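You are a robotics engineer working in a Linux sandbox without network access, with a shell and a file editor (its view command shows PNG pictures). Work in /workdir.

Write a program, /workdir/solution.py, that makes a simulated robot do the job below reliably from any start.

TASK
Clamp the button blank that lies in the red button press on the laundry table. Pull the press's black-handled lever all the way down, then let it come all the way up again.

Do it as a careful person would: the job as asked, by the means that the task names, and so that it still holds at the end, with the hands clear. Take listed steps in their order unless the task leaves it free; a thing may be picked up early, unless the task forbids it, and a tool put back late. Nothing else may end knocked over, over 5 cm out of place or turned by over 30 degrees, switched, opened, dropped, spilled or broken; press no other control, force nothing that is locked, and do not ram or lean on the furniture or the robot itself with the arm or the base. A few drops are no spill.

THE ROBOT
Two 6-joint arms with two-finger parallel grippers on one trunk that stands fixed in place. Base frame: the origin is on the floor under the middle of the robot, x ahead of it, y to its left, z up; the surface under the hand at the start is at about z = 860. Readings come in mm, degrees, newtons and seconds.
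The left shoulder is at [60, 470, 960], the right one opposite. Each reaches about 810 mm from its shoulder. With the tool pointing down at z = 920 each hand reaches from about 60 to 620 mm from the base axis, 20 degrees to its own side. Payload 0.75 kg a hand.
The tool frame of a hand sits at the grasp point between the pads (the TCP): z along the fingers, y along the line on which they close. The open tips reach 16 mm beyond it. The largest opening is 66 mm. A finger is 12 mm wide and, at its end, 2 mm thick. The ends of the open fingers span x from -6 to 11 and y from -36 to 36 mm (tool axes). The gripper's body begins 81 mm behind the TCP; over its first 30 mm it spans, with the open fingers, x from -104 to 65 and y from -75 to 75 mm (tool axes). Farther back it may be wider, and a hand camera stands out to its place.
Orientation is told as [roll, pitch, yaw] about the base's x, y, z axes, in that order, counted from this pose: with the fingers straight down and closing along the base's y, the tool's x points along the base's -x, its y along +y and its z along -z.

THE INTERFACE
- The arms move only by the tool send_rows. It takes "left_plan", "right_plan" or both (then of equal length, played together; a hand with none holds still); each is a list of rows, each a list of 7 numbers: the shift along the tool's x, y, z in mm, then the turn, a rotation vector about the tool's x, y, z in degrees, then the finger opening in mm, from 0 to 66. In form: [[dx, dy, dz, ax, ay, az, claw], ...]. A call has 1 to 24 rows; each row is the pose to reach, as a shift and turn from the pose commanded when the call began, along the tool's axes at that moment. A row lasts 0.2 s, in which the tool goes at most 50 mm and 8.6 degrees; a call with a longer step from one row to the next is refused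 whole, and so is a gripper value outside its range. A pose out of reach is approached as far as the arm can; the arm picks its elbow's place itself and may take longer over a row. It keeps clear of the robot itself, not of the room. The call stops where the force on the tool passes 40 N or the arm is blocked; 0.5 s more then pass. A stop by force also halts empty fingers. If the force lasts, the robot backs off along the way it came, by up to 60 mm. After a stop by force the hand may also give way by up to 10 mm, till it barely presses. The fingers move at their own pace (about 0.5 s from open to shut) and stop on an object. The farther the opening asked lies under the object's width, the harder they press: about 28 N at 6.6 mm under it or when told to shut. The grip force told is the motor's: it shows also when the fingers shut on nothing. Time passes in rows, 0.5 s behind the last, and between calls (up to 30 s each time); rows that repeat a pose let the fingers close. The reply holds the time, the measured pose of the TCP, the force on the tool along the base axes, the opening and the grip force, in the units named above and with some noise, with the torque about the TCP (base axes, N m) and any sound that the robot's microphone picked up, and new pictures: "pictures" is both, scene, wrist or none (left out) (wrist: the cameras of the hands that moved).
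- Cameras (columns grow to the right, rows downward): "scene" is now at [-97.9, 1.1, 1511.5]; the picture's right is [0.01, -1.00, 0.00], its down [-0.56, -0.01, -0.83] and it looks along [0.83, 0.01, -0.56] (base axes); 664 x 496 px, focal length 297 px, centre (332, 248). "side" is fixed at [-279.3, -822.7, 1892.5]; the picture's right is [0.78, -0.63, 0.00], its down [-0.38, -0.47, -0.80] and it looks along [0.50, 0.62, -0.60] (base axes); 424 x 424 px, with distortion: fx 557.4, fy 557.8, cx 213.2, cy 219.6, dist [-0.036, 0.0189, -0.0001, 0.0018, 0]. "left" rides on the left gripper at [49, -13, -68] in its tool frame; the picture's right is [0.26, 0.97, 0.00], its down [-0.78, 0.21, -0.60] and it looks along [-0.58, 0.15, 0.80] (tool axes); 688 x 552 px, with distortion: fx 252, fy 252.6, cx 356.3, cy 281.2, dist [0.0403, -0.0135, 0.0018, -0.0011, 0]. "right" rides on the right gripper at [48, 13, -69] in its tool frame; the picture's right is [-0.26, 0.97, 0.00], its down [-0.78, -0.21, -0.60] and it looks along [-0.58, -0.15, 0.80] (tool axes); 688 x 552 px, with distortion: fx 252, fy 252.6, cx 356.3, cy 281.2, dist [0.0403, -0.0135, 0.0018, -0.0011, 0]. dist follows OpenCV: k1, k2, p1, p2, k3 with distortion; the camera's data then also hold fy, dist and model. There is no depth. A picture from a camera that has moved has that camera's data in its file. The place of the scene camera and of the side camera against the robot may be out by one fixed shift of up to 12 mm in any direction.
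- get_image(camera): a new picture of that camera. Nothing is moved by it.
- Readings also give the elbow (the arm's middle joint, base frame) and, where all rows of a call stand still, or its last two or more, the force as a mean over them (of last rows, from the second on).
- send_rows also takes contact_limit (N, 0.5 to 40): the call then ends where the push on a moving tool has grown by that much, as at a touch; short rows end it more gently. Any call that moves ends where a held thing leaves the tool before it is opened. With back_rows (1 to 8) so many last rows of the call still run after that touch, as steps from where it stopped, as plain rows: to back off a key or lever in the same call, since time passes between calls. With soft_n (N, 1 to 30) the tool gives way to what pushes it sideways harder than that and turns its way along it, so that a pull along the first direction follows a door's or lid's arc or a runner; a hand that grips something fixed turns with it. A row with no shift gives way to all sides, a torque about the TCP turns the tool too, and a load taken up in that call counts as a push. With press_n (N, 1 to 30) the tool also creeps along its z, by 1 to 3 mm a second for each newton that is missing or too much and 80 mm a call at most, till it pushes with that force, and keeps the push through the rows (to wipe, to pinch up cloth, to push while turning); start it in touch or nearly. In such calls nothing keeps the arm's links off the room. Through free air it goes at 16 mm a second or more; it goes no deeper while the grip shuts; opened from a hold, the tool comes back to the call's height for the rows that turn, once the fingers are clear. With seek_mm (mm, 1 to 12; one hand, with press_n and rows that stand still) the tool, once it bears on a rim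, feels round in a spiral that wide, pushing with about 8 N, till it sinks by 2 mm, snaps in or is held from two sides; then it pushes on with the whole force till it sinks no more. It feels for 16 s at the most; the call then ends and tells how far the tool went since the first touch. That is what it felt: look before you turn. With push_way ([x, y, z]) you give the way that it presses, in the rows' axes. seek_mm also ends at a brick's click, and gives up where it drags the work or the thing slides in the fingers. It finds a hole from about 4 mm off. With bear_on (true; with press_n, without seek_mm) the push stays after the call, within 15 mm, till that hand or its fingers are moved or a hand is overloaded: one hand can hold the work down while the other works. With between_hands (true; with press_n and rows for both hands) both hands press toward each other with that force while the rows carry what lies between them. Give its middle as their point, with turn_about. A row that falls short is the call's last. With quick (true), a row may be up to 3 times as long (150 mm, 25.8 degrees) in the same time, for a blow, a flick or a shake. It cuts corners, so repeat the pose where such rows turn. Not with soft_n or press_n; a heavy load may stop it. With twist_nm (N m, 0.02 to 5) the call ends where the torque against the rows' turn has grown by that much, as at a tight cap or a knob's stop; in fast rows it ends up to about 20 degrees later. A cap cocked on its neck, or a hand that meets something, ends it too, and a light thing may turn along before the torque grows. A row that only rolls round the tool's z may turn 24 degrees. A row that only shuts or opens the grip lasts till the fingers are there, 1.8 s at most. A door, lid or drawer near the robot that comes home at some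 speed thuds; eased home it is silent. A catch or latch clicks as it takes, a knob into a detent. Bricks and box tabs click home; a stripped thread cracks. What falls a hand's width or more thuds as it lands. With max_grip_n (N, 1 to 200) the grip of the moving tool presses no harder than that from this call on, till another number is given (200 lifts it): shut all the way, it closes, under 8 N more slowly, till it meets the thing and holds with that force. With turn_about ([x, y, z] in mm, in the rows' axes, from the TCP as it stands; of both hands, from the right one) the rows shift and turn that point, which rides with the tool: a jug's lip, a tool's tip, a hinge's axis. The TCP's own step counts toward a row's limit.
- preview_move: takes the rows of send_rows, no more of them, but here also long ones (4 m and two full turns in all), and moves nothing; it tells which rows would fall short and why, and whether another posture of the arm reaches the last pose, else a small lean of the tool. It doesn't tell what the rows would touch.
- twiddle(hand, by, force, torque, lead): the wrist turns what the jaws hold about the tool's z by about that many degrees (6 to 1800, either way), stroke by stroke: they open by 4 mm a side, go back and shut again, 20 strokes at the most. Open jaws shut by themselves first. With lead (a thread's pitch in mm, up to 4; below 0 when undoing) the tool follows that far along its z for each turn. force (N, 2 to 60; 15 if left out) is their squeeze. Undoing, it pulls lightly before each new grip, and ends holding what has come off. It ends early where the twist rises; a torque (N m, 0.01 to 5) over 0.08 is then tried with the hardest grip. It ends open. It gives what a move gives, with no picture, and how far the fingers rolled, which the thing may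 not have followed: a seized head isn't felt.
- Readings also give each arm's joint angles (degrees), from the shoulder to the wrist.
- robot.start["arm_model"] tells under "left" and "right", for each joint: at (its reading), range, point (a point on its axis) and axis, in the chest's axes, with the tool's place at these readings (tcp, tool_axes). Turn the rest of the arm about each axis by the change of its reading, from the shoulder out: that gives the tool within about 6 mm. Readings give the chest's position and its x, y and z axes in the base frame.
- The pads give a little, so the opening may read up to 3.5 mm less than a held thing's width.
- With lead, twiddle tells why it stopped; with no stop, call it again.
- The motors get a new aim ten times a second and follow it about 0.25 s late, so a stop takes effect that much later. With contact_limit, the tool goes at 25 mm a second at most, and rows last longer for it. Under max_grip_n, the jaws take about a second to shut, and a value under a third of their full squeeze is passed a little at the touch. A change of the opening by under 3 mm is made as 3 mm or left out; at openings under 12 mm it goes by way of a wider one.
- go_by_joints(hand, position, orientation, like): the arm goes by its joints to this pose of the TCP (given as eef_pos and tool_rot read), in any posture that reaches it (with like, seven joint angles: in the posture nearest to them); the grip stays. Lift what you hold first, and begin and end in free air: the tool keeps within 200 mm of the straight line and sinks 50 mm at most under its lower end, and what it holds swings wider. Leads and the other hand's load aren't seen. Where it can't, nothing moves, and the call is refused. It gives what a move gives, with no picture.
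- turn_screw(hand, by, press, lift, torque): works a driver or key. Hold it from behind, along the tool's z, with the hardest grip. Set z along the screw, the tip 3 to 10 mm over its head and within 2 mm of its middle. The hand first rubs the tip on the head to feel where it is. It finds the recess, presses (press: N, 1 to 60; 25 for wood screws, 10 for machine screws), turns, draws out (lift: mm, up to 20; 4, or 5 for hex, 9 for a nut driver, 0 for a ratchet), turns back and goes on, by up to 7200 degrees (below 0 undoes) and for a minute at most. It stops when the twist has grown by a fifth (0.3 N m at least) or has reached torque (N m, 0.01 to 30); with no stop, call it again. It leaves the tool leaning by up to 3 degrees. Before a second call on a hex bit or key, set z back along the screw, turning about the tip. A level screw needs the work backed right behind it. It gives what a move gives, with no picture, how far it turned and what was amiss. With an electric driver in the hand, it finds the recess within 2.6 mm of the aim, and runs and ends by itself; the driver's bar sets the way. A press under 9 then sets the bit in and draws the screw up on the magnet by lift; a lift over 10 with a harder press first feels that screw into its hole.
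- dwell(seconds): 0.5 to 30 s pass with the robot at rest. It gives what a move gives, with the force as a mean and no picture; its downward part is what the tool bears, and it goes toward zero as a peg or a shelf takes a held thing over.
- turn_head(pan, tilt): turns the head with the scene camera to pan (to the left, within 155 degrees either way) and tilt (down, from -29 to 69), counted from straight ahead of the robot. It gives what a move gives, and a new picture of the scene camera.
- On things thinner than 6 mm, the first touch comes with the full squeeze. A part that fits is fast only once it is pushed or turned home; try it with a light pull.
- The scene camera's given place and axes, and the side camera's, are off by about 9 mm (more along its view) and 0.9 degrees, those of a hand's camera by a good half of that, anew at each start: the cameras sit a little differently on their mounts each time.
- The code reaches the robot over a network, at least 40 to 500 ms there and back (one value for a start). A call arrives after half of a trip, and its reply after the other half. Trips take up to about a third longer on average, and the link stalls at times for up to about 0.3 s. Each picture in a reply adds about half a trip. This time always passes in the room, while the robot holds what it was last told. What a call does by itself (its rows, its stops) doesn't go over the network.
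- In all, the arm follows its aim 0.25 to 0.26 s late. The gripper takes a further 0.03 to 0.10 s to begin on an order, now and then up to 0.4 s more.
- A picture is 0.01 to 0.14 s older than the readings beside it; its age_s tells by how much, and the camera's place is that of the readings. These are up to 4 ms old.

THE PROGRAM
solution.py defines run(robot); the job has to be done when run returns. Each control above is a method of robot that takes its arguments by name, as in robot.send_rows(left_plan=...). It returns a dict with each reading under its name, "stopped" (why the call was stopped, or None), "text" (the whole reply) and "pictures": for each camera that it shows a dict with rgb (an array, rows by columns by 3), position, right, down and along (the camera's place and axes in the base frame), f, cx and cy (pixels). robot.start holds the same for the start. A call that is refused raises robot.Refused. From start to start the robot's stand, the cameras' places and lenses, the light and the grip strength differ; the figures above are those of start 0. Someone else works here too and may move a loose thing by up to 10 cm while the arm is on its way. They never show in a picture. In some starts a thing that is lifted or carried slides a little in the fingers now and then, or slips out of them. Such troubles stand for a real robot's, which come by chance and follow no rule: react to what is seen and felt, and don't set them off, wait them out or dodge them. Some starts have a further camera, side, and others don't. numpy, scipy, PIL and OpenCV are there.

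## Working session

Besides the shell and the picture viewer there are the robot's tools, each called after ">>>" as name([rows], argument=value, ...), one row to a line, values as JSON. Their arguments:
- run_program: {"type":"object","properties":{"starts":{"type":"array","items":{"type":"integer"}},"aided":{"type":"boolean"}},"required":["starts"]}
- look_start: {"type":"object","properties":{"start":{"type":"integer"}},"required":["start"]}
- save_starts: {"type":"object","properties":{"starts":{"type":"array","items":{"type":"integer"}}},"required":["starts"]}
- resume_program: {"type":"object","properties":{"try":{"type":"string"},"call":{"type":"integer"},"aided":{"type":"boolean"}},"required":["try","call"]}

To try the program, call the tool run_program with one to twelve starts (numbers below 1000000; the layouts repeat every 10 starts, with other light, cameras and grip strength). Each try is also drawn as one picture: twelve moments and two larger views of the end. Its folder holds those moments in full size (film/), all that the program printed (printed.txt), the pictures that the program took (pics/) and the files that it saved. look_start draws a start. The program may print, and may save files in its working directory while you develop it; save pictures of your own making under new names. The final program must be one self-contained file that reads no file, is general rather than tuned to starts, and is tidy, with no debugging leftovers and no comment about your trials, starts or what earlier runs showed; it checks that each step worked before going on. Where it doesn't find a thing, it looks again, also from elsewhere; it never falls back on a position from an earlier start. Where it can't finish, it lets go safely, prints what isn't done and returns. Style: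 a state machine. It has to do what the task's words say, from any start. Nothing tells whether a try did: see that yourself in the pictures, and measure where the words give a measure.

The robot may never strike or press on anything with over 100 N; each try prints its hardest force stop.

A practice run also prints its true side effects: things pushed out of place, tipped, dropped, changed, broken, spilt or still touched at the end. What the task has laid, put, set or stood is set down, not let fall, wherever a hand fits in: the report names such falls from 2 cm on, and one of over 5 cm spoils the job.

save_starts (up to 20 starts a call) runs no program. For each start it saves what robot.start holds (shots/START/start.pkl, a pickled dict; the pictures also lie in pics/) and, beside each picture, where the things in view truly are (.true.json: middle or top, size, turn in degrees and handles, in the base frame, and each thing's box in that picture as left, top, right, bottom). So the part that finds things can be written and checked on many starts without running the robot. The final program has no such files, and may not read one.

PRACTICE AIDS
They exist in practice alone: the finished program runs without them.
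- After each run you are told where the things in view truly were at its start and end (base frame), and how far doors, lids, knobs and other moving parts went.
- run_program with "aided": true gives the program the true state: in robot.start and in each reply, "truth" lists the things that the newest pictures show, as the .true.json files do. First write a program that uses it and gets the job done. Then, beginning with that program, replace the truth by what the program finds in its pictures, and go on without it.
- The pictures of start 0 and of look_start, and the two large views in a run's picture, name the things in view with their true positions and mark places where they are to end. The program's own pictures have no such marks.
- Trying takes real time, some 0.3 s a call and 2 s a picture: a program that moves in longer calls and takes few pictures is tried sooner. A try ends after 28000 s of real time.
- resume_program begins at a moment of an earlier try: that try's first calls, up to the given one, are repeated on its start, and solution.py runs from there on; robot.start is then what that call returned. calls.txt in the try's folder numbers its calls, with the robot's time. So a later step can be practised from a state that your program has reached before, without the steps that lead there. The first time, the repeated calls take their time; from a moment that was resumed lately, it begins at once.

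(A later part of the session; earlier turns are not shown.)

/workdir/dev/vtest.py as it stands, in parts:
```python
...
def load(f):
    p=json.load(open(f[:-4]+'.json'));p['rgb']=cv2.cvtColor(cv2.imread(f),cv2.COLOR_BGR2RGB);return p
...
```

```bash
cd /workdir && ls && ls dev runs | head -100 && cat dev/core.py
```

```text
dev
pics
runs
shots
solution.py
start0
dev:
an.py
an2.py
base.py
c.png
calib.py
core.py
explore1.py
explore2.py
explore3.py
explore4.py
kin.py
m0.png
m1.png
mont.py
mtest.py
s.png
t.png
tile.py
tipfit.py
tips.py
vision.py
vtest.py
z.png

runs:
002_start0
003_start0
003_start1
003_start2
003_start3
004_start0
004_start2
007_start1
007_start10
007_start11
007_start12
007_start4
007_start5
007_start6
007_start7
007_start8
007_start9
"""Clamp the button blank in the red button press.

The press is found by fitting its shape to the camera pictures. One hand grips
the black handle, follows the lever's arc down until the lever stalls on its
stop, eases it up again, lets go and checks that the lever stands at the top.
Units are millimetres, degrees and newtons, in the robot's base frame.
"""
from dataclasses import dataclass, replace
from enum import Enum, auto
from itertools import product

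import cv2
import numpy as np
from scipy.ndimage import map_coordinates
from scipy.optimize import least_squares
from scipy.spatial.transform import Rotation

X, Y, Z = np.eye(3)
TABLE_Z = 860.0


def turn(axis, degrees):
    return Rotation.from_rotvec(np.multiply(axis, degrees), degrees=True).as_matrix()


def rotation_vector(matrix):
    return Rotation.from_matrix(matrix).as_rotvec(degrees=True)


# ------------------------------------------------------------------ the press
# Its frame stands on the table under the hinge, with x from the handle towards
# the hinge and y along the hinge. The lever's angle is 0 at its lower stop.

HINGE = np.array([0.0, 0.0, 77.0])
LEVER_LENGTH, LEVER_TOP = 175.0, 55.0
PLATE_X, PLATE_HALF, PLATE_HEIGHT = -60.0, (85.0, 50.0), 18.0
DIE_X, BLANK_HEIGHT, BLANK_RADIUS = -85.0, 34.5, 13.0


def box(middle, half, rounding=2.0):
    """Surface points of a box with rounded edges."""
    ball = np.array([d for d in product((-1, 0, 1), repeat=3) if any(d)], float)
    ball *= rounding / np.linalg.norm(ball, axis=1, keepdims=True)
    corners = np.array(list(product((-1, 1), repeat=3))) * (np.array(half) - rounding)
    return (corners[:, None] + ball).reshape(-1, 3) + middle


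def cylinder(middle, axis, radius, half, rounding=0.0):
    """Surface points of a cylinder whose axis is square to x."""
    angles = np.linspace(0, 2 * np.pi, 24, endpoint=False)[:, None]
    ring = np.cos(angles) * X + np.sin(angles) * np.cross(axis, X)
    profile = ((radius, half - rounding), (radius - rounding, half))
    return np.vstack([ring * r + end * h * axis for r, h in profile for end in (-1, 1)]) + middle


@dataclass
class Part:
    """A convex piece of the press; its outline is lost where it meets `hidden_by`."""
    colour: str
    on_lever: bool
    points: np.ndarray
    hidden_by: tuple = ()


PARTS = {
    "plate": Part("red", False,
                  box((PLATE_X, 0, PLATE_HEIGHT / 2), (*PLATE_HALF, PLATE_HEIGHT / 2), 4.0),
                  ("post", "bar", "punch", "handle")),
    "post": Part("red", False, box((0, 0, 42), (18, 16, 26)), ("plate", "bar", "punch", "handle")),
    "blank": Part("blue", False, cylinder((DIE_X, 0, BLANK_HEIGHT), Z, BLANK_RADIUS, 0),
                  ("bar", "punch", "handle")),
    "bar": Part("red", True, box((-85, 0, 0), (85, 7.3, 7.3)), ("plate", "post", "punch", "handle")),
    "punch": Part("steel", True, cylinder((DIE_X, 0, -24), Z, 11, 18)),
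    "handle": Part("black", True, cylinder((-LEVER_LENGTH, 0, 0), Y, 11.3, 34.3, 2.3)),
}


@dataclass
class Press:
    """Where the press stands, and how far its lever is raised."""
    origin: np.ndarray
    yaw: float
    lever: float = LEVER_TOP

    @property
    def axes(self):
        return turn(Z, self.yaw)

    @property
    def handle(self):
        return self.place(-LEVER_LENGTH * X, on_lever=True)

    def place(self, points, on_lever=False):
        if on_lever:
            points = points @ turn(Y, self.lever).T + HINGE
        return points @ self.axes.T + self.origin

    def lever_angle(self, handle):
        """The lever's angle when its handle is at this point."""
        x, _, z = (handle - self.origin) @ self.axes - HINGE
        return np.degrees(np.arctan2(z, -x))


# --------------------------------------------------------------------- seeing

# Pixels by which a patch in each colour map ends short of the true outline.
EDGE_INSET = {"red": 1.1, "blue": 0.1, "black": 0.3}
# The outline of an open finger's end from its hand camera, in tool axes.
FINGER_OUTLINE = np.array([[13.3, 50.0, -14.0], [8.3, 33.2, 16.0],
                           [-1.4, 33.0, 15.4], [-12.9, 36.1, -14.6]])


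class View:
    """A picture with its camera model and maps of the press's colours."""

    def __init__(self, picture):
        self.position = np.array(picture["position"], float)
        self.axes = np.array([picture["right"], picture["down"], picture["along"]], float)
        self.focal = np.array([picture["f"], picture.get("fy", picture["f"])], float)
        self.centre = np.array([picture["cx"], picture["cy"]], float) - 0.5
        self.distortion = picture.get("dist", np.zeros(5))
        r, g, b = cv2.split(cv2.GaussianBlur(picture["rgb"].astype(np.float32), (0, 0), 0.7))
        self.maps = {
            "red": np.clip((r - g - np.maximum(g - b, 0)) / (r + g + 20) / 0.3, 0, 1),
            "blue": np.clip((b - r) / (b + r + 20) / 0.25, 0, 1),
            "black": -np.log(np.maximum(np.maximum(r, g), b) + 30) / 0.6,
        }

    def project(self, points):
        local = (points - self.position) @ self.axes.T
        flat = np.clip(local[..., :2] / np.maximum(local[..., 2:], 1), -2, 2)
        x, y = flat[..., 0], flat[..., 1]
        k1, k2, p1, p2, k3 = self.distortion
        r2 = np.minimum(x * x + y * y, 3.5)
        radial = 1 + r2 * (k1 + r2 * (k2 + r2 * k3))
        u = x * radial + 2 * p1 * x * y + p2 * (r2 + 2 * x * x)
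        v = y * radial + 2 * p2 * x * y + p1 * (r2 + 2 * y * y)
        return np.stack([u, v], -1) * self.focal + self.centre

    def sample(self, colour, pixels):
        """Strength of a colour at these pixels; NaN outside the picture."""
        rows_columns = np.moveaxis(pixels[..., ::-1], -1, 0)
        return map_coordinates(self.maps[colour], rows_columns, order=1, cval=np.nan)

    def darkness_within(self, pixels, outward, gap):
        """How much darker it is just inside an outline than just outside (0 to 1)."""
        inside = self.sample("black", pixels - gap * outward)
        outside = self.sample("black", pixels + gap * outward)
        return np.clip(np.nan_to_num(inside - outside), 0, 1).mean(-1)

    def edges(self, colour, pixels, outward, reach):
        """Where the colour ends along each normal, and how clearly (0 to 1)."""
        steps = np.arange(-reach - 2, reach + 2.1, 0.5)
        line = self.sample(colour, pixels[:, None] + steps[:, None] * outward[:, None])
        drop = np.nan_to_num(line[:, :-8] + line[:, 2:-6] - line[:, 6:-2] - line[:, 8:]) / 2
        steps = steps[4:-4]
        peak = (drop * (1 - 0.4 * (steps / reach) ** 2)).argmax(1)
        weight = np.maximum(drop, 0) ** 4 * (np.abs(steps - steps[peak, None]) <= 2) + 1e-12
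        offsets = weight @ steps / weight.sum(1) + EDGE_INSET[colour]
        return pixels + offsets[:, None] * outward, np.clip(drop[np.arange(len(peak)), peak], 0, 1)


def mount_error(view, tcp, axes):
    """How far a hand camera sits from its given place (tool axes), and how surely (0 to 1).

    It is the shift that brings the outlines of the open fingers onto the picture.
    """
    pieces = zip(FINGER_OUTLINE, FINGER_OUTLINE[1:])
    finger = np.vstack([np.linspace(start, end, 10)[1:-1] for start, end in pieces])
    onward = np.repeat(np.diff(FINGER_OUTLINE, axis=0), 8, axis=0) / 20
    points = np.vstack([finger, finger * (1, -1, 1)])
    onward = np.vstack([onward, onward * (-1, 1, -1)])
    sides = view.project((points + onward) @ axes.T + tcp) - view.project(points @ axes.T + tcp)
    outward = sides[:, ::-1] * (-1, 1) / np.linalg.norm(sides, axis=1, keepdims=True)
    grid = np.indices((13, 13, 13)).reshape(3, -1).T - 6
    best = np.zeros(3)
    for step, gap in ((2.5, 6.0), (1.0, 3.0), (0.4, 1.5)):
        shifts = best + step * grid
        pixels = view.project((points - shifts[:, None]) @ axes.T + tcp)
        score = view.darkness_within(pixels, outward, gap) - (shifts ** 2).sum(1) / 5000
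        best = shifts[score.argmax()]
    return best, score.max()


def search_table(view, cell=4.0):
    """Rough pose of the best match to a red plate with a blue blank on it, or None."""
    xs, ys = np.meshgrid(np.arange(200, 900, cell), np.arange(-700, 700, cell), indexing="ij")

    def from_above(colour, height):
        points = np.stack([xs, ys, np.full_like(xs, TABLE_Z + height)], -1)
        return np.nan_to_num(view.sample(colour, view.project(points)))

    red, blue = from_above("red", PLATE_HEIGHT), from_above("blue", BLANK_HEIGHT)
    span = np.arange(-32, 33) * cell
    offsets = np.stack(np.meshgrid(span, span, indexing="ij"), -1)
    best_score, best = 0.4, None
    for yaw in range(-180, 180, 5):
        local = offsets @ turn(Z, yaw)[:2, :2]
        beyond = (np.abs(local) - PLATE_HALF).max(-1)
        plate, rim = beyond < 0, (beyond > 6) & (beyond < 26)
        blank = np.linalg.norm(local - (DIE_X - PLATE_X, 0), axis=-1) < BLANK_RADIUS
        score = cv2.filter2D(red, -1, plate / plate.sum() - rim / rim.sum())
        score *= 1 + cv2.filter2D(blue, -1, blank / blank.sum())
        peak = np.unravel_index(score.argmax(), score.shape)
        if score[peak] > best_score:
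            middle = np.array([xs[peak], ys[peak], TABLE_Z])
            best_score, best = score[peak], Press(middle - PLATE_X * turn(Z, yaw) @ X, yaw)
    return best


class PressFit:
    """Fits the outlines of the press's parts to a picture.

    The unknowns are the press's origin, its yaw, its lever's angle, and how far
    the camera is tilted about `anchor` from the way it is said to look.
    """

    def __init__(self, view, guess, anchor, tilt_spread):
        self.view, self.anchor = view, anchor
        self.prior = np.array([*guess.origin[:2], TABLE_Z, guess.yaw, guess.lever, 0, 0])
        self.spread = np.array([100, 100, 8, 30, 2, tilt_spread, tilt_spread])
        self.state = self.prior.copy()
        self.matches = {}
        pixels_per_mm = view.focal[0] / np.linalg.norm(guess.origin - view.position)
        for reach in (16, 10, 6):
            self.improve(("plate", "blank"), reach * pixels_per_mm)
        self.improve(("plate", "blank", "handle"), 6 * pixels_per_mm,
                     self.handle_offset(pixels_per_mm))
        for reach in (7, 5, 4):
            self.improve(("plate", "blank", "post", "bar", "handle"), reach * pixels_per_mm)

    @property
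    def press(self):
        return Press(self.state[:3], *self.state[3:5])

    @property
    def is_sound(self):
        return self.support("plate") > 0.6 and self.support("handle") > 0.6

    def support(self, name):
        """The share of a part's outline that lies on an edge of its colour."""
        if name not in self.matches:
            return 0.0
        clarity = self.matches[name][-1]
        return np.mean((np.abs(self.misses(self.state, name)) < 2) & (clarity > 0.2))

    def project(self, state, name, points):
        placed = Press(state[:3], *state[3:5]).place(points, PARTS[name].on_lever)
        return self.view.project((placed - self.anchor) @ turn((*state[5:], 0), 1) + self.anchor)

    def silhouette(self, name):
        """The corners of a part's outline, as model points and as pixels."""
        points = PARTS[name].points
        pixels = self.project(self.state, name, points).astype(np.float32)
        hull = cv2.convexHull(pixels, returnPoints=False)[:, 0]
        return points[hull], pixels[hull]

    def outline(self, name):
        """Model points along the visible outline of a part, their pixels and outward normals."""
        corners, polygon = self.silhouette(name)
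        sides = np.roll(polygon, -1, axis=0) - polygon
        lengths = np.linalg.norm(sides, axis=1) + 1e-6
        ends = np.append(0, np.cumsum(lengths))
        marks = np.linspace(0, ends[-1], 22 if name == "blank" else 62)[1:-1]
        side = np.searchsorted(ends, marks) - 1
        share = ((marks - ends[side]) / lengths[side])[:, None]
        points = corners[side] * (1 - share) + np.roll(corners, -1, axis=0)[side] * share
        pixels = self.project(self.state, name, points)
        outward = sides[side, ::-1] * (1, -1) / lengths[side, None]
        visible = np.isfinite(self.view.sample("red", pixels))
        for other in PARTS[name].hidden_by:
            cover = self.silhouette(other)[1]
            visible &= [cv2.pointPolygonTest(cover, tuple(p), True) < -1.5 for p in pixels]
        return points[visible], pixels[visible], outward[visible]

    def handle_offset(self, pixels_per_mm):
        """The shift in the picture that puts the handle's outline round a dark patch."""
        _, pixels, outward = self.outline("handle")
        if not len(pixels):
            return np.zeros(2)
        grid = np.indices((61, 61)).reshape(2, -1).T - 30
        shifts = 2.5 * pixels_per_mm * grid
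        score = self.view.darkness_within(pixels + shifts[:, None], outward, 6 * pixels_per_mm)
        return shifts[(score - (grid ** 2).sum(1) / 6000).argmax()]

    def misses(self, state, name):
        points, outward, found, _ = self.matches[name]
        return ((self.project(state, name, points) - found) * outward).sum(1)

    def improve(self, names, reach, handle_offset=0.0):
        """Match the outlines to edges within `reach` pixels and move the model onto them."""
        reach = max(2, round(reach))
        self.matches = {}
        for name in names:
            points, pixels, outward = self.outline(name)
            if len(points) >= 5:
                start = pixels + (handle_offset if name == "handle" else 0.0)
                edges = self.view.edges(PARTS[name].colour, start, outward, reach)
                self.matches[name] = (points, outward, *edges)
        tolerance = 0.3 * (reach + np.linalg.norm(handle_offset))

        def residuals(state):
            terms = [(state - self.prior) / self.spread]
            for name, (*_, clarity) in self.matches.items():
                miss = self.misses(state, name)
                terms.append(0.5 * clarity * miss / (1 + (miss / tolerance) ** 2) ** 0.4)
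            return np.concatenate(terms)

        self.state = least_squares(residuals, self.state, x_scale="jac", max_nfev=15).x


def find_press(view, anchor, tilt_spread, expected=None):
    """The fit of the press to a picture, or None if the picture doesn't show it."""
    def guesses():
        if expected is not None:
            yield expected
        rough = search_table(view)
        if rough is not None:
            yield rough
            yield Press(rough.place(2 * PLATE_X * X), rough.yaw - np.copysign(180, rough.yaw))

    fits = (PressFit(view, guess, anchor, tilt_spread) for guess in guesses())
    return next((fit for fit in fits if fit.is_sound), None)


# --------------------------------------------------------------------- moving

FINGERS_DOWN = np.diag([-1.0, 1.0, -1.0])
OPEN, SHUT = 66.0, 0.0
MAX_ROWS = 24


class Arm:
    """One arm. Its moves are relative, so they start from wherever it has come to rest."""

    def __init__(self, robot, hand):
        self.robot, self.hand = robot, hand
        self.side = 1 if hand == "left" else -1
        model = robot.start["arm_model"][hand]
        joints = np.array(model["point"])
        chest = np.array(robot.start["chest position"])
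        self.shoulder = chest + joints[1] @ np.array(robot.start["chest axes"])
        self.upper_arm, self.forearm, self.hand_length = np.linalg.norm(
            np.diff([joints[1], joints[3], joints[5], model["tcp"]], axis=0), axis=1)
        self.posture = list(robot.start[f"{hand}_joint angles"])
        self.rest = self.shoulder + (240, 0, 200)
        self.camera_shift, self.camera_certainty = np.zeros(3), 0.75
        self.read(robot.start)
        self.aim_axes = self.axes

    def read(self, reply):
        """Take in a reply's readings; tell whether its call ran to the end."""
        self.position = np.array(reply[f"{self.hand}_eef_pos"], float)
        rotation = Rotation.from_euler("xyz", reply[f"{self.hand}_tool_rot"], degrees=True)
        self.axes = rotation.as_matrix() @ FINGERS_DOWN
        self.force = np.array(reply[f"{self.hand}_ft_force"], float)
        self.width = reply[f"{self.hand}_width"]
        if reply["stopped"]:
            self.aim_axes = self.axes
        return not reply["stopped"]

    def can_reach(self, position, axes):
        """Whether the pose leaves both the elbow and the wrist bent."""
        to_wrist = position - self.hand_length * axes[:, 2] - self.shoulder
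        span = np.linalg.norm(to_wrist)
        if not 0.35 < span / (self.upper_arm + self.forearm) < 0.97:
            return False
        level = np.cross(Z, to_wrist) / np.linalg.norm(to_wrist[:2])
        cosine = (self.forearm ** 2 + span ** 2 - self.upper_arm ** 2) / (2 * self.forearm * span)
        forearm = turn(level, np.degrees(np.arccos(cosine))) @ to_wrist / span
        return forearm @ axes[:, 2] < np.cos(np.radians(15))

    def follow(self, poses, openings):
        """Move as from the first of the poses through the others, a row for each, and settle."""
        rows = [*zip(poses[1:], np.broadcast_to(openings, len(poses) - 1))]
        rows += rows[-1:]
        start, start_axes = poses[0]
        for first in range(0, len(rows), MAX_ROWS):
            plan = []
            for (position, axes), opening in rows[first:first + MAX_ROWS]:
                shift, swing = position - start, axes @ start_axes.T
                plan.append([*(shift @ self.aim_axes).tolist(),
                             *(rotation_vector(swing) @ self.aim_axes).tolist(), float(opening)])
            reply = self.robot.send_rows(**{f"{self.hand}_plan": plan})
            self.aim_axes = swing @ self.aim_axes
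            start, start_axes = position, axes
            if not self.read(reply):
                return False
        return True

    def move_to(self, position, axes, step=15.0):
        """Move the open hand along a straight line."""
        shift, swing = position - self.position, rotation_vector(axes @ self.axes.T)
        count = int(max(np.linalg.norm(shift) / step, np.linalg.norm(swing) / 5)) + 1
        return self.follow([(self.position + share * shift, turn(swing, share) @ self.axes)
                            for share in np.linspace(0, 1, count + 1)], OPEN)

    def back_off(self, distance):
        return self.move_to(self.position - distance * self.axes[:, 2], self.axes, step=10.0)

    def set_fingers(self, openings):
        return self.follow([(self.position, self.axes)] * (len(openings) + 1), openings)

    def travel_to(self, position, axes):
        """Make a long move through free air."""
        orientation = Rotation.from_matrix(axes @ FINGERS_DOWN).as_euler("xyz", degrees=True)
        try:
            reply = self.robot.go_by_joints(hand=self.hand, position=position.tolist(),
                                            orientation=orientation.tolist(), like=self.posture)
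        except self.robot.Refused:
            return self.move_to(position, axes, step=30.0)
        self.aim_axes = axes
        return self.read(reply)

    def park(self):
        return (np.linalg.norm(self.position - self.rest) < 40
                or self.travel_to(self.rest, FINGERS_DOWN))

    def look(self, expected):
        """Fit the press to a new picture from the open hand, in step with the arm's readings."""
        view = View(self.robot.get_image(camera=self.hand)["pictures"][self.hand])
        shift, certainty = mount_error(view, self.position, self.axes)
        if certainty > self.camera_certainty:
            self.camera_shift, self.camera_certainty = shift, certainty
        view.position = view.position + self.axes @ self.camera_shift
        return find_press(view, self.position, 4.0, expected)


GRIP_DEPTH = 4.0     # the TCP lies this far past the middle of the handle
GRIP_ASIDE = 0.0
LEAST_DIP = 12.0     # a flatter hand would put the gripper's body on the table


@dataclass
class Grip:
    """A way to hold the handle: the fingers point along the lever and turn with it.

    They lean in from the arm's own side by `lean`, and dip by `top_dip` at most.
    """
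    arm: Arm
    lean: float
    top_dip: float

    def pose(self, press, angle):
        """The tool's pose at a lever angle; below 0 the way goes on straight down."""
        dip = np.clip(angle - 3, LEAST_DIP, self.top_dip)
        level = np.column_stack([self.arm.side * Y, self.arm.side * Z, X])
        axes = press.axes @ turn(Y, dip) @ turn(Z, -self.arm.side * self.lean) @ level
        handle = replace(press, lever=max(angle, 0)).handle + self.arm.side * GRIP_ASIDE * press.axes @ Y
        overshoot = np.radians(min(angle, 0)) * LEVER_LENGTH
        return handle + overshoot * Z + GRIP_DEPTH * axes[:, 2], axes

    def standing_off(self, press, back, aside=0.0):
        position, axes = self.pose(press, press.lever)
        return position - back * axes[:, 2] + self.arm.side * aside * press.axes @ Y, axes

    def viewpoint(self, press):
        """A pose from which the hand camera sees the whole press past the fingers."""
        return self.standing_off(press, 130, aside=50)

    def is_within_reach(self, press):
        poses = [self.pose(press, angle) for angle in np.linspace(LEVER_TOP, -10, 14)]
        poses += [self.viewpoint(press), self.standing_off(press, 60)]
        return all(self.arm.can_reach(*pose) for pose in poses)


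def choose_grip(arms, press):
    """The squarest grip that one of the arms can carry through the whole stroke, or None."""
    nearest_first = sorted(arms, key=lambda arm: np.linalg.norm(press.handle - arm.shoulder))
    grips = (Grip(arm, lean, top_dip) for lean, top_dip, arm
             in product((15, 25, 5, 35, -10, 45), (52, 45), nearest_first))
    return next((grip for grip in grips if grip.is_within_reach(press)), None)


# -------------------------------------------------------------------- the job

HEAD_VIEWS = ((0, 42), (25, 42), (-25, 42), (0, 58), (45, 35), (-45, 35))
HELD_WIDTH = (14.0, 34.0)          # finger openings that mean the handle is held
AIM_TOLERANCE = (9.0, 8.0, 5.0)    # of the handle between the fingers, in tool axes
PUSH_STEP = 1.5                    # degrees of lever for each push on the lower stop
FORCE_CEILING = 36.0               # keeps a push short of the robot's own force stop
MAX_SETBACKS = 6


class State(Enum):
    SURVEY = auto()
    TAKE_POSITION = auto()
    APPROACH = auto()
    GRIP = auto()
    PULL = auto()
    PRESS_HOME = auto()
    EASE_UP = auto()
    LET_GO = auto()
    CHECK = auto()
    WITHDRAW = auto()
    DONE = auto()


class Job:
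    """The state machine. Each state has a method of its name that returns the next state."""

    def __init__(self, robot):
        self.robot = robot
        self.arms = [Arm(robot, "left"), Arm(robot, "right")]
        self.press = self.grip = None
        self.aim_angle = LEVER_TOP      # the lever angle that the arm is told to be at
        self.handle_from_tcp = np.zeros(3)
        self.clamped = self.lever_is_up = False
        self.setbacks = 0

    @property
    def arm(self):
        return self.grip.arm

    @property
    def is_holding(self):
        return HELD_WIDTH[0] < self.arm.width < HELD_WIDTH[1]

    @property
    def felt_angle(self):
        """The held lever's angle by the arm's readings."""
        return self.press.lever_angle(self.arm.position + self.handle_from_tcp)

    def run(self):
        state = State.SURVEY
        while state is not State.DONE:
            if self.setbacks > MAX_SETBACKS and state in (State.SURVEY, State.TAKE_POSITION):
                state = State.WITHDRAW
            try:
                state = getattr(self, state.name.lower())()
            except self.robot.Refused as refusal:
                state = self.after_refusal(state, refusal)
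        if not self.clamped:
            print("Not done: the lever was not pulled all the way down; the blank is not clamped.")
        elif not self.lever_is_up:
            print("Not done: the blank is clamped, but the lever was not seen back at the top.")
        else:
            print("Done: the blank is clamped and the lever is all the way up again.")

    def setback(self, what, next_state):
        self.setbacks += 1
        print(f"Setback: {what}.")
        return next_state

    def after_refusal(self, state, refusal):
        """Leave the lever the safest way that is still open."""
        way_out = {State.APPROACH: State.LET_GO, State.GRIP: State.LET_GO,
                   State.PULL: State.EASE_UP, State.PRESS_HOME: State.EASE_UP,
                   State.EASE_UP: State.LET_GO, State.LET_GO: State.DONE,
                   State.WITHDRAW: State.DONE}
        return self.setback(f"a call was refused ({refusal})", way_out.get(state, State.SURVEY))

    def room_pictures(self):
        """Pictures of the table from the head and the side, with the arms out of the way."""
        if not self.setbacks:
            yield self.robot.start["pictures"]["scene"]
        for arm in self.arms:
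            arm.park()
        for pan, tilt in HEAD_VIEWS:
            yield self.robot.turn_head(pan=pan, tilt=tilt)["pictures"]["scene"]
        if "side" in self.robot.start["pictures"]:
            yield self.robot.get_image(camera="side")["pictures"]["side"]

    def look_from_hand(self):
        """Update the press's pose; return how far its handle has moved, or None if unseen."""
        fit = self.arm.look(self.press)
        if fit is None:
            return None
        before, self.press = self.press, fit.press
        return np.linalg.norm(self.press.handle - before.handle)

    def swing_lever(self, angle, step=2.0):
        """Carry the handle along its arc; tell whether it got there still held."""
        count = int(abs(angle - self.aim_angle) / step) + 1
        angles = np.linspace(self.aim_angle, angle, count + 1)
        ran = self.arm.follow([self.grip.pose(self.press, a) for a in angles], SHUT)
        self.aim_angle = angle if ran else self.felt_angle
        return ran and self.is_holding

    def survey(self):
        for picture in self.room_pictures():
            view = View(picture)
            fit = find_press(view, view.position, 1.0)
            if fit is not None:
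                self.press = fit.press
                return State.TAKE_POSITION
        return self.setback("the press is not in sight", State.SURVEY)

    def take_position(self):
        grip = choose_grip(self.arms, self.press)
        if grip is None:
            return self.setback("the lever is out of reach", State.SURVEY)
        self.grip = grip
        if not all(arm.park() for arm in self.arms if arm is not self.arm):
            return self.setback("the idle arm was stopped", State.SURVEY)
        if not self.arm.travel_to(*grip.viewpoint(self.press)):
            return self.setback("the arm was stopped on its way", State.SURVEY)
        moved = self.look_from_hand()
        if moved is None:
            return self.setback("the hand camera doesn't show the press", State.SURVEY)
        if moved > 50:
            return self.setback("the press has been moved", State.TAKE_POSITION)
        return State.APPROACH

    def approach(self):
        for back in (60, 0, 0, 0, 0):
            if not self.arm.move_to(*self.grip.standing_off(self.press, back), step=10.0):
                return self.setback("the hand met something", State.LET_GO)
            moved = self.look_from_hand()
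            if moved is None or moved > 20:
                return self.setback("the press is no longer where it was", State.LET_GO)
            miss = (self.grip.standing_off(self.press, 0)[0] - self.arm.position) @ self.arm.axes
            if np.all(np.abs(miss) < AIM_TOLERANCE):
                return State.GRIP
        return self.setback("the fingers didn't come round the handle", State.LET_GO)
```

```bash
cd /workdir && cat dev/base.py && cat dev/explore4.py | tail -n 200
```

```text
import numpy as np, pickle
from scipy.spatial.transform import Rotation as Ro
np.set_printoptions(precision=1,suppress=True,linewidth=200)
R0=np.diag([-1.,1,-1])
def rot(rpy): return Ro.from_euler('xyz',rpy,degrees=True).as_matrix()@R0
def rpy(R): return Ro.from_matrix(R@R0.T).as_euler('xyz',degrees=True)
def tool(hand,dip,lean):
    s=1 if hand=='left' else -1
    d,b=np.radians([dip,lean])
    z=np.cos(b)*np.array([np.cos(d),0,-np.sin(d)])+np.sin(b)*np.array([0,-s,0])
    y=s*np.array([np.sin(d),0,np.cos(d)])
    return np.c_[np.cross(y,z),y,z]
LOG=[]
class Arm:
    def __init__(s,robot,hand): s.r=robot;s.h=hand;s.w=66
    def show(s,tag,o):
        h=s.h;LOG.append((tag,o,s.p.copy(),s.R.copy()))
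        t=[x for x in o.get('truth',[]) if 'lever' in x['name']] if isinstance(o.get('truth'),list) else o.get('truth')
        p=np.array(o[h+'_eef_pos']);R=rot(o[h+'_tool_rot'])
        if 0:print(tag,'t',o['time'],'p',p,'err',p-s.p,np.degrees(Ro.from_matrix(R@s.R.T).as_rotvec()),'F',o[h+'_ft_force'],'w',o[h+'_width'],o[h+'_grip_force'],'stop',o['stopped'],[(x['now'],x['handles'],x['pivot']) for x in t] if t else None)
        ex=[l for l in o['text'].split('\n') if not l.startswith(('left_','right_','time','chest','head')) and 'joints allow' not in l]
        if ex: print(tag,ex)
        s.o=o
    def joints(s,p,R,like=None):
        k={} if like is None else dict(like=like)
        o=s.r.go_by_joints(hand=s.h,position=[float(x) for x in p],orientation=[float(x) for x in rpy(R)],**k)
        s.p=np.array(p,float);s.R=R;s.show('joints',o);return o
    def rows(s,poses,tag='',w=None,**k):
        if w is not None:s.w=w
        rows=[[float(x) for x in np.r_[s.R.T@(p-s.p),np.degrees(Ro.from_matrix(s.R.T@R).as_rotvec()),s.w]] for p,R in poses]
        o=s.r.send_rows(**{s.h+'_plan':rows},**k)
        s.p,s.R=poses[-1];s.show(tag,o);return o
    def line(s,p,R,step=15,hold=2,**k):
        rv=Ro.from_matrix(s.R.T@R).as_rotvec()
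        n=int(max(1,np.ceil(np.linalg.norm(p-s.p)/step),np.ceil(np.degrees(np.linalg.norm(rv))/5)))
        return s.rows([(s.p+(p-s.p)*i/n,s.R@Ro.from_rotvec(rv*i/n).as_matrix()) for i in list(range(1,n+1))+[n]*hold],**k)
import numpy as np, pickle
from scipy.spatial.transform import Rotation as Ro
np.set_printoptions(precision=1,suppress=True,linewidth=200)
R0=np.diag([-1.,1,-1])
def rot(rpy): return Ro.from_euler('xyz',rpy,degrees=True).as_matrix()@R0
def rpy(R): return Ro.from_matrix(R@R0.T).as_euler('xyz',degrees=True)
def tool(hand,dip,lean):
    s=1 if hand=='left' else -1
    d,b=np.radians([dip,lean])
    z=np.cos(b)*np.array([np.cos(d),0,-np.sin(d)])+np.sin(b)*np.array([0,-s,0])
    y=s*np.array([np.sin(d),0,np.cos(d)])
    return np.c_[np.cross(y,z),y,z]
LOG=[]
class Arm:
    def __init__(s,robot,hand): s.r=robot;s.h=hand;s.w=66
    def show(s,tag,o):
        h=s.h;LOG.append((tag,o,s.p.copy(),s.R.copy()))
        t=[x for x in o.get('truth',[]) if 'lever' in x['name']] if isinstance(o.get('truth'),list) else o.get('truth')
        p=np.array(o[h+'_eef_pos']);R=rot(o[h+'_tool_rot'])
        if 0:print(tag,'t',o['time'],'p',p,'err',p-s.p,np.degrees(Ro.from_matrix(R@s.R.T).as_rotvec()),'F',o[h+'_ft_force'],'w',o[h+'_width'],o[h+'_grip_force'],'stop',o['stopped'],[(x['now'],x['handles'],x['pivot']) for x in t] if t else None)
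        ex=[l for l in o['text'].split('\n') if not l.startswith(('left_','right_','time','chest','head')) and 'joints allow' not in l]
        if ex and 'thud' not in str(ex): print(tag,ex)
        s.o=o
    def joints(s,p,R,like=None):
        k={} if like is None else dict(like=like)
        o=s.r.go_by_joints(hand=s.h,position=[float(x) for x in p],orientation=[float(x) for x in rpy(R)],**k)
        s.p=np.array(p,float);s.R=R;s.show('joints',o);return o
    def rows(s,poses,tag='',w=None,**k):
        if w is not None:s.w=w
        rows=[[float(x) for x in np.r_[s.R.T@(p-s.p),np.degrees(Ro.from_matrix(s.R.T@R).as_rotvec()),s.w]] for p,R in poses]
        o=s.r.send_rows(**{s.h+'_plan':rows},**k)
        s.p,s.R=poses[-1];s.show(tag,o);return o
    def line(s,p,R,step=15,hold=2,**k):
        rv=Ro.from_matrix(s.R.T@R).as_rotvec()
        n=int(max(1,np.ceil(np.linalg.norm(p-s.p)/step),np.ceil(np.degrees(np.linalg.norm(rv))/5)))
        return s.rows([(s.p+(p-s.p)*i/n,s.R@Ro.from_rotvec(rv*i/n).as_matrix()) for i in list(range(1,n+1))+[n]*hold],**k)
def run(robot):
    def truth(o): return np.array([x for x in o['truth'] if 'lever' in x['name']][0]['pivot'])
    piv=truth(robot.start);hand='left' if piv[1]>0 else 'right';s=1 if hand=='left' else -1
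    a=Arm(robot,hand)
    H=lambda d:piv+175*np.array([-np.cos(np.radians(d)),0,np.sin(np.radians(d))])
    R=tool(hand,52,15)
    a.joints(H(55)-R[:,2]*130+[0,s*50,0],R,like=[59,20,0,60,-30,70,-30])
    o=robot.get_image(camera=hand);piv=truth(o)
    o=a.line(H(55)-R[:,2]*70+[0,0,6],R,step=15,tag='pre',pictures='wrist');piv=truth(o)
    o=a.line(H(55)-R[:,2]*35+[0,0,8],R,step=15,tag='near',pictures='wrist');piv=truth(o)
    a.line(H(55)+R[:,2]*2+[0,0,8],R,step=8,tag='at')
    a.rows([(a.p,a.R)]*4,w=0,tag='shut')
    for d in (40,25,10,0):
        R=tool(hand,max(12,d-3),15)
        o=a.line(H(d)+R[:,2]*2+[0,0,8*d/55],R,step=6,tag=f'd{d}')
    for k in range(9):
        z=a.o[hand+'_eef_pos'][2]
        o=a.line(a.p-[0,0,7],a.R,step=3,tag=f'push{k}')
        if o['stopped'] or z-o[hand+'_eef_pos'][2]<1.5:break
    robot.get_image(camera=hand)
    if o['stopped']: a.p=np.array(o[hand+'_eef_pos']);a.R=rot(o[hand+'_tool_rot'])
    for d in (0,15,30,50):
        R=tool(hand,max(12,d-3),15)
        o=a.line(H(d)+R[:,2]*2+[0,0,d/55*8],R,step=6,tag=f'u{d}')
    a.rows([(a.p,a.R)]*4,w=66,tag='open')
    a.line(H(55)-R[:,2]*90+[0,0,20],R,pictures='wrist',tag='back')
    pickle.dump(LOG,open('log.pkl','wb'))
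```

```bash
cd /workdir && cat dev/vtest.py && cat dev/kin.py && cat dev/an2.py && cat dev/tile.py && python -c "
import pickle
s=pickle.load(open('shots/0/start.pkl','rb'))
print(s.keys()); print(s['arm_model']['left']); print({k:(v if k!='rgb' else v.shape) for k,v in s['pictures']['left'].items()}); print(s['text'][:1500])
"; cat shots/0/pics/000_scene.true.json; ls runs/007_start1 runs/007_start1/pics
```

```text
import sys,glob,json,time,numpy as np,cv2
sys.path.insert(0,'dev')
import vision as V
np.set_printoptions(precision=1,suppress=True,linewidth=200)
def load(f):
    p=json.load(open(f[:-4]+'.json'));p['rgb']=cv2.cvtColor(cv2.imread(f),cv2.COLOR_BGR2RGB);return p
def truth(f):
    import re
    n=int(re.search(r'start(\d+)|shots/(\d+)',f).group(1) or re.search(r'shots/(\d+)',f).group(1))%10
    return np.array([[535,40,860],[585,-10,860],[535,-10,860]][n%3],float)
def one(f):
    p=load(f);v=V.View(p);g,sc=V.search_table(v);d={}
    wrist='left' in f or 'right' in f
    s=V.fit_press(v,g,v.position,4 if wrist else 1,debug=d)
    return p,v,g,sc,s,d
def draw(p,d,size=420):
    a=np.vstack(list(d['shapes'].values()));c=(a.min(0)+a.max(0))/2;h=(a.max(0)-a.min(0)).max()/2*1.15;k=size/2/h
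    M=np.array([[k,0,size/2-k*c[0]],[0,k,size/2-k*c[1]]])
    im=cv2.warpAffine(cv2.cvtColor(p['rgb'],cv2.COLOR_RGB2BGR),M,(size,size),flags=cv2.INTER_CUBIC)
    for n,sh in d['shapes'].items():
        cv2.polylines(im,[(cv2.convexHull((sh*k+M[:,2]).astype(np.float32))*16).astype(np.int32)],True,(0,255,0),1,cv2.LINE_AA,4)
    return im
if __name__=='__main__':
    ims=[]
    for f in sys.argv[1:]:
        t=time.time();p,v,g,sc,s,d=one(f);T=truth(f)
        print(f[5:-4],'sc %.2f'%sc,'g',g.origin[:2]-T[:2],g.yaw,'fit',s.press.origin-T,'yaw %.1f'%s.press.yaw,'tilt',d['state'][5:],'h',s.press.handle-V.Press(T,0).handle,' '.join('%s %.2f'%(k[:2],x) for k,x in s.support.items()),'%.1fs'%(time.time()-t))
        ims.append(draw(p,d))
    ims=ims[:12]
    while len(ims)%4: ims.append(ims[0]*0)
    cv2.imwrite('dev/t.png',np.vstack([np.hstack(ims[i:i+4]) for i in range(0,len(ims),4)]))
import pickle,numpy as np
from scipy.spatial.transform import Rotation as Ro
from scipy.optimize import least_squares
s=pickle.load(open('/workdir/shots/0/start.pkl','rb'))
AM=s['arm_model'];CH=np.array([0,0,960.])
def fk(hand,q,full=False):
    m=AM[hand];R=np.eye(3);t=np.zeros(3);P=[];A=[]
    for i in range(7):
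        a=np.array(m['axis'][i]);p=np.array(m['point'][i])
        P.append(R@p+t+CH);A.append(R@a)
        if not a.any():continue
        r=Ro.from_rotvec(a/np.linalg.norm(a)*np.radians(q[i]-m['at'][i])).as_matrix()
        t=R@(p-r@p)+t;R=R@r
    pos=R@np.array(m['tcp'])+t+CH;rot=R@np.array(m['tool_axes']).T
    return (pos,rot,np.array(P),np.array(A)) if full else (pos,rot)
def ik(hand,p,R,q0):
    idx=[0,1,3,4,5,6];rg=np.array(AM[hand]['range'])[idx]
    def f(x):
        q=np.zeros(7);q[idx]=x;pp,RR=fk(hand,q)
        return np.r_[pp-p,Ro.from_matrix(RR@R.T).as_rotvec()*200]
    r=least_squares(f,np.clip(np.array(q0,float)[idx],rg[:,0]+.1,rg[:,1]-.1),bounds=(rg[:,0],rg[:,1]))
    q=np.zeros(7);q[idx]=r.x
    return q,np.linalg.norm(r.fun)
def tool(hand,dip,lean,flip):
    s=1 if hand=='left' else -1
    d,b=np.radians([dip,lean])
    z=np.cos(b)*np.array([np.cos(d),0,-np.sin(d)])+np.sin(b)*np.array([0,-s,0])
    y=flip*np.array([np.sin(d),0,np.cos(d)])
    return np.c_[np.cross(y,z),y,z]
if __name__=='__main__':
    np.set_printoptions(precision=0,suppress=True,linewidth=200)
    for hand,piv in (('left',[535,40,937]),('right',[585,-10,937])):
      for lean in (0,20,40,60):
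        for flip in (1,-1):
            print(hand,lean,flip)
            q=[45,0,0,80,0,50,0]
            if hand=='right': q=[45,0,0,80,0,50,0]
            for a,dip in ((55,55),(30,40),(0,25)):
                p=np.array(piv)+175*np.array([-np.cos(np.radians(a)),0,np.sin(np.radians(a))])
                R=tool(hand,dip,lean,flip)
                q,e=ik(hand,p,R,q);print('   ',a,dip,q,round(e,1),R[:,0]*100)
import sys,pickle,numpy as np
sys.path.insert(0,'dev')
from base import rot
np.set_printoptions(precision=1,suppress=True,linewidth=220)
for run in sys.argv[1:]:
    L=pickle.load(open(f'runs/{run}/log.pkl','rb'))
    hand='left' if L[0][2][1]>0 else 'right'
    print(run,hand)
    for tag,o,p,R in L:
        lv=[x for x in o.get('truth',[]) if 'lever' in x['name']]
        P=np.array(o[hand+'_eef_pos']);Rm=rot(o[hand+'_tool_rot'])
        print(f'{tag:7s}',(lv[0]['now'],lv[0]['pivot'][:2]) if lv else None,P,'err',P-p,'dip %.1f'%np.degrees(np.arctan2(-Rm[2,2],Rm[0,2])),'F',np.array(o[hand+'_ft_force']),'Ty',o[hand+'_torque'][1],o[hand+'_width'])
import sys,cv2,numpy as np
out,cols,sc=sys.argv[1],int(sys.argv[2]),float(sys.argv[3])
ims=[]
for f in sys.argv[4:]:
    im=cv2.imread(f);im=cv2.resize(im,(int(688*sc),int(688*sc*im.shape[0]/im.shape[1])),interpolation=cv2.INTER_AREA)
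    c=np.zeros((int(552*sc),int(688*sc),3),np.uint8);h=min(c.shape[0],im.shape[0]);c[:h]=im[:h]
    cv2.putText(c,'/'.join(f.split('/')[-3::2]),(5,15),0,.5,(0,255,255),1);ims.append(c)
while len(ims)%cols: ims.append(ims[0]*0)
cv2.imwrite(out,np.vstack([np.hstack(ims[i:i+cols]) for i in range(0,len(ims),cols)]))
dict_keys(['stopped', 'text', 'time', 'left_eef_pos', 'left_tool_rot', 'left_ft_force', 'left_torque', 'left_width', 'left_grip_force', 'left_joint angles', 'left_elbow', 'right_eef_pos', 'right_tool_rot', 'right_ft_force', 'right_torque', 'right_width', 'right_grip_force', 'right_joint angles', 'right_elbow', 'chest position', 'chest axes', 'head pan, tilt', 'pictures', 'arm_model'])
{'at': [-0.14, -19.28, 0.0, 90.79, 0.09, 108.93, -0.26], 'range': [[-175.0, 175.0], [-104.0, 70.0], [0.0, 0.0], [2.0, 178.0], [-175.0, 175.0], [-105.0, 126.0], [-175.0, 175.0]], 'point': [[60.0, 470.0, -48.0], [60.0, 470.0, 0.0], [60.0, 470.0, 0.0], [17.2, 469.9, 302.8], [206.9, 470.4, 366.2], [301.7, 470.6, 397.9], [300.9, 470.4, 293.2]], 'axis': [[0.0, 0.0, -1.0], [-0.0024, 1.0, 0.0], [0.0, 0.0, 0.0], [-0.0024, 1.0, 0.0], [-0.9484, -0.0023, -0.317], [-0.0019, 1.0, -0.0015], [0.0079, 0.0015, 1.0]], 'slides': [False, False, False, False, False, False, False], 'tcp': [300.2, 470.3, 198.2], 'tool_axes': [[-1.0, 0.0019, 0.0071], [0.0019, 1.0, -0.0015], [-0.0071, -0.0015, -1.0]]}
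{'position': array([ 250.9,  457.9, 1226.9]), 'right': array([-2.543e-01,  9.672e-01, -5.000e-04]), 'down': array([0.7806, 0.2056, 0.5903]), 'along': array([ 0.571 ,  0.1497, -0.8072]), 'f': 252.0, 'cx': 356.3, 'cy': 281.2, 'fy': 252.6, 'dist': array([ 0.0403, -0.0135,  0.0018, -0.0011,  0.    ]), 'model': 'radial', 'age_s': 0.039, 'rgb': (552, 688, 3)}
time: 0.0
left_eef_pos: [300.3, 470.4, 1158.1]
left_tool_rot: [-0.1, 0.4, -0.1]
left_ft_force: [0.3, -0.5, -0.6]
left_torque: [0.02, -0.04, 0.04]
left_width: 66.0
left_grip_force: 0.0
left_joint angles: [-0.1, -19.3, 0.0, 90.8, 0.1, 108.9, -0.3]
left_elbow: [17.1, 470.0, 1262.9]
right_eef_pos: [300.5, -469.5, 1158.2]
right_tool_rot: [0.1, 0.4, 0.0]
right_ft_force: [-0.4, 1.4, 0.2]
right_torque: [-0.06, -0.01, 0.0]
right_width: 66.0
right_grip_force: 0.0
right_joint angles: [0.0, -19.3, 0.0, 90.8, 0.1, 108.9, 0.0]
right_elbow: [17.0, -470.0, 1263.0]
chest position: [-0.0, -0.0, 960.1]
chest axes: [[1.0, 0.0, 0.0], [0.0, 1.0, 0.0], [0.0, 0.0, 1.0]]
head pan, tilt: [0.6, 34.0]
{"time_s": 0.0, "things": [{"name": "button press lever", "centre": [469.0, 40.0, 1026.0], "handles": [[435.0, 40.0, 1080.0]], "moves": "turns", "axis": [0.0, -1.0, 0.0], "pivot": [535.0, 40.0, 937.0], "now": -55.0, "shut_open": [-55.0, 0.0], "box": [296, 274, 328, 306]}, {"name": "rolled sports sock pair", "centre": [612.0, -497.0, 883.0], "corners": [[572.0, -526.0, 879.0], [603.0, -547.0, 879.0], [653.0, -478.0, 882.0], [609.0, -453.0, 880.0]], "top_z": 912.0, "box": [474, 281, 510, 305]}, {"name": "steel bobbin", "centre": [620.0, 490.0, 869.0], "size": [20.0, 20.0, 18.0], "yaw": -90.0, "tilt": 0, "foot_top_z": [860.0, 878.0], "box": [170, 290, 178, 298]}, {"name": "peg arm", "centre": [598.0, -347.0, 865.0], "moves": "turns", "axis": [0.0, 0.0, 1.0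], "pivot": [602.0, -350.0, 865.0], "now": -0.0, "shut_open": [0.0, 14.0], "box": [432, 298, 455, 303]}, {"name": "steel bobbin", "centre": [620.0, 530.0, 869.0], "size": [20.0, 20.0, 18.0], "yaw": -90.0, "tilt": 0, "foot_top_z": [860.0, 878.0], "box": [157, 290, 166, 298]}, {"name": "notions tray", "centre": [620.0, 370.0, 880.0], "size": [140.0, 100.0, 40.0], "yaw": -90.0, "tilt": 0, "foot_top_z": [860.0, 900.0], "box": [182, 276, 238, 307]}, {"name": "clothes peg", "centre": [606.0, -349.0, 865.0], "size": [72.0, 7.0, 10.0], "yaw": -82.0, "tilt": 0, "foot_top_z": [860.0, 870.0], "box": [431, 295, 453, 301]}, {"name": "coin", "centre": [600.0, -620.0, 861.0], "size": [24.0, 24.0, 2.0], "yaw": 90.0, "tilt": 0, "foot_top_z": [860.0, 862.0], "box": [525, 298, 534, 303]}]}runs/007_start1:
calls.txt
film
film.png
pics
printed.txt
solution.py

runs/007_start1/pics:
000_left.json
000_left.png
000_right.json
000_right.png
000_scene.json
000_scene.png
000_side.json
000_side.png
002_right.json
002_right.png
```

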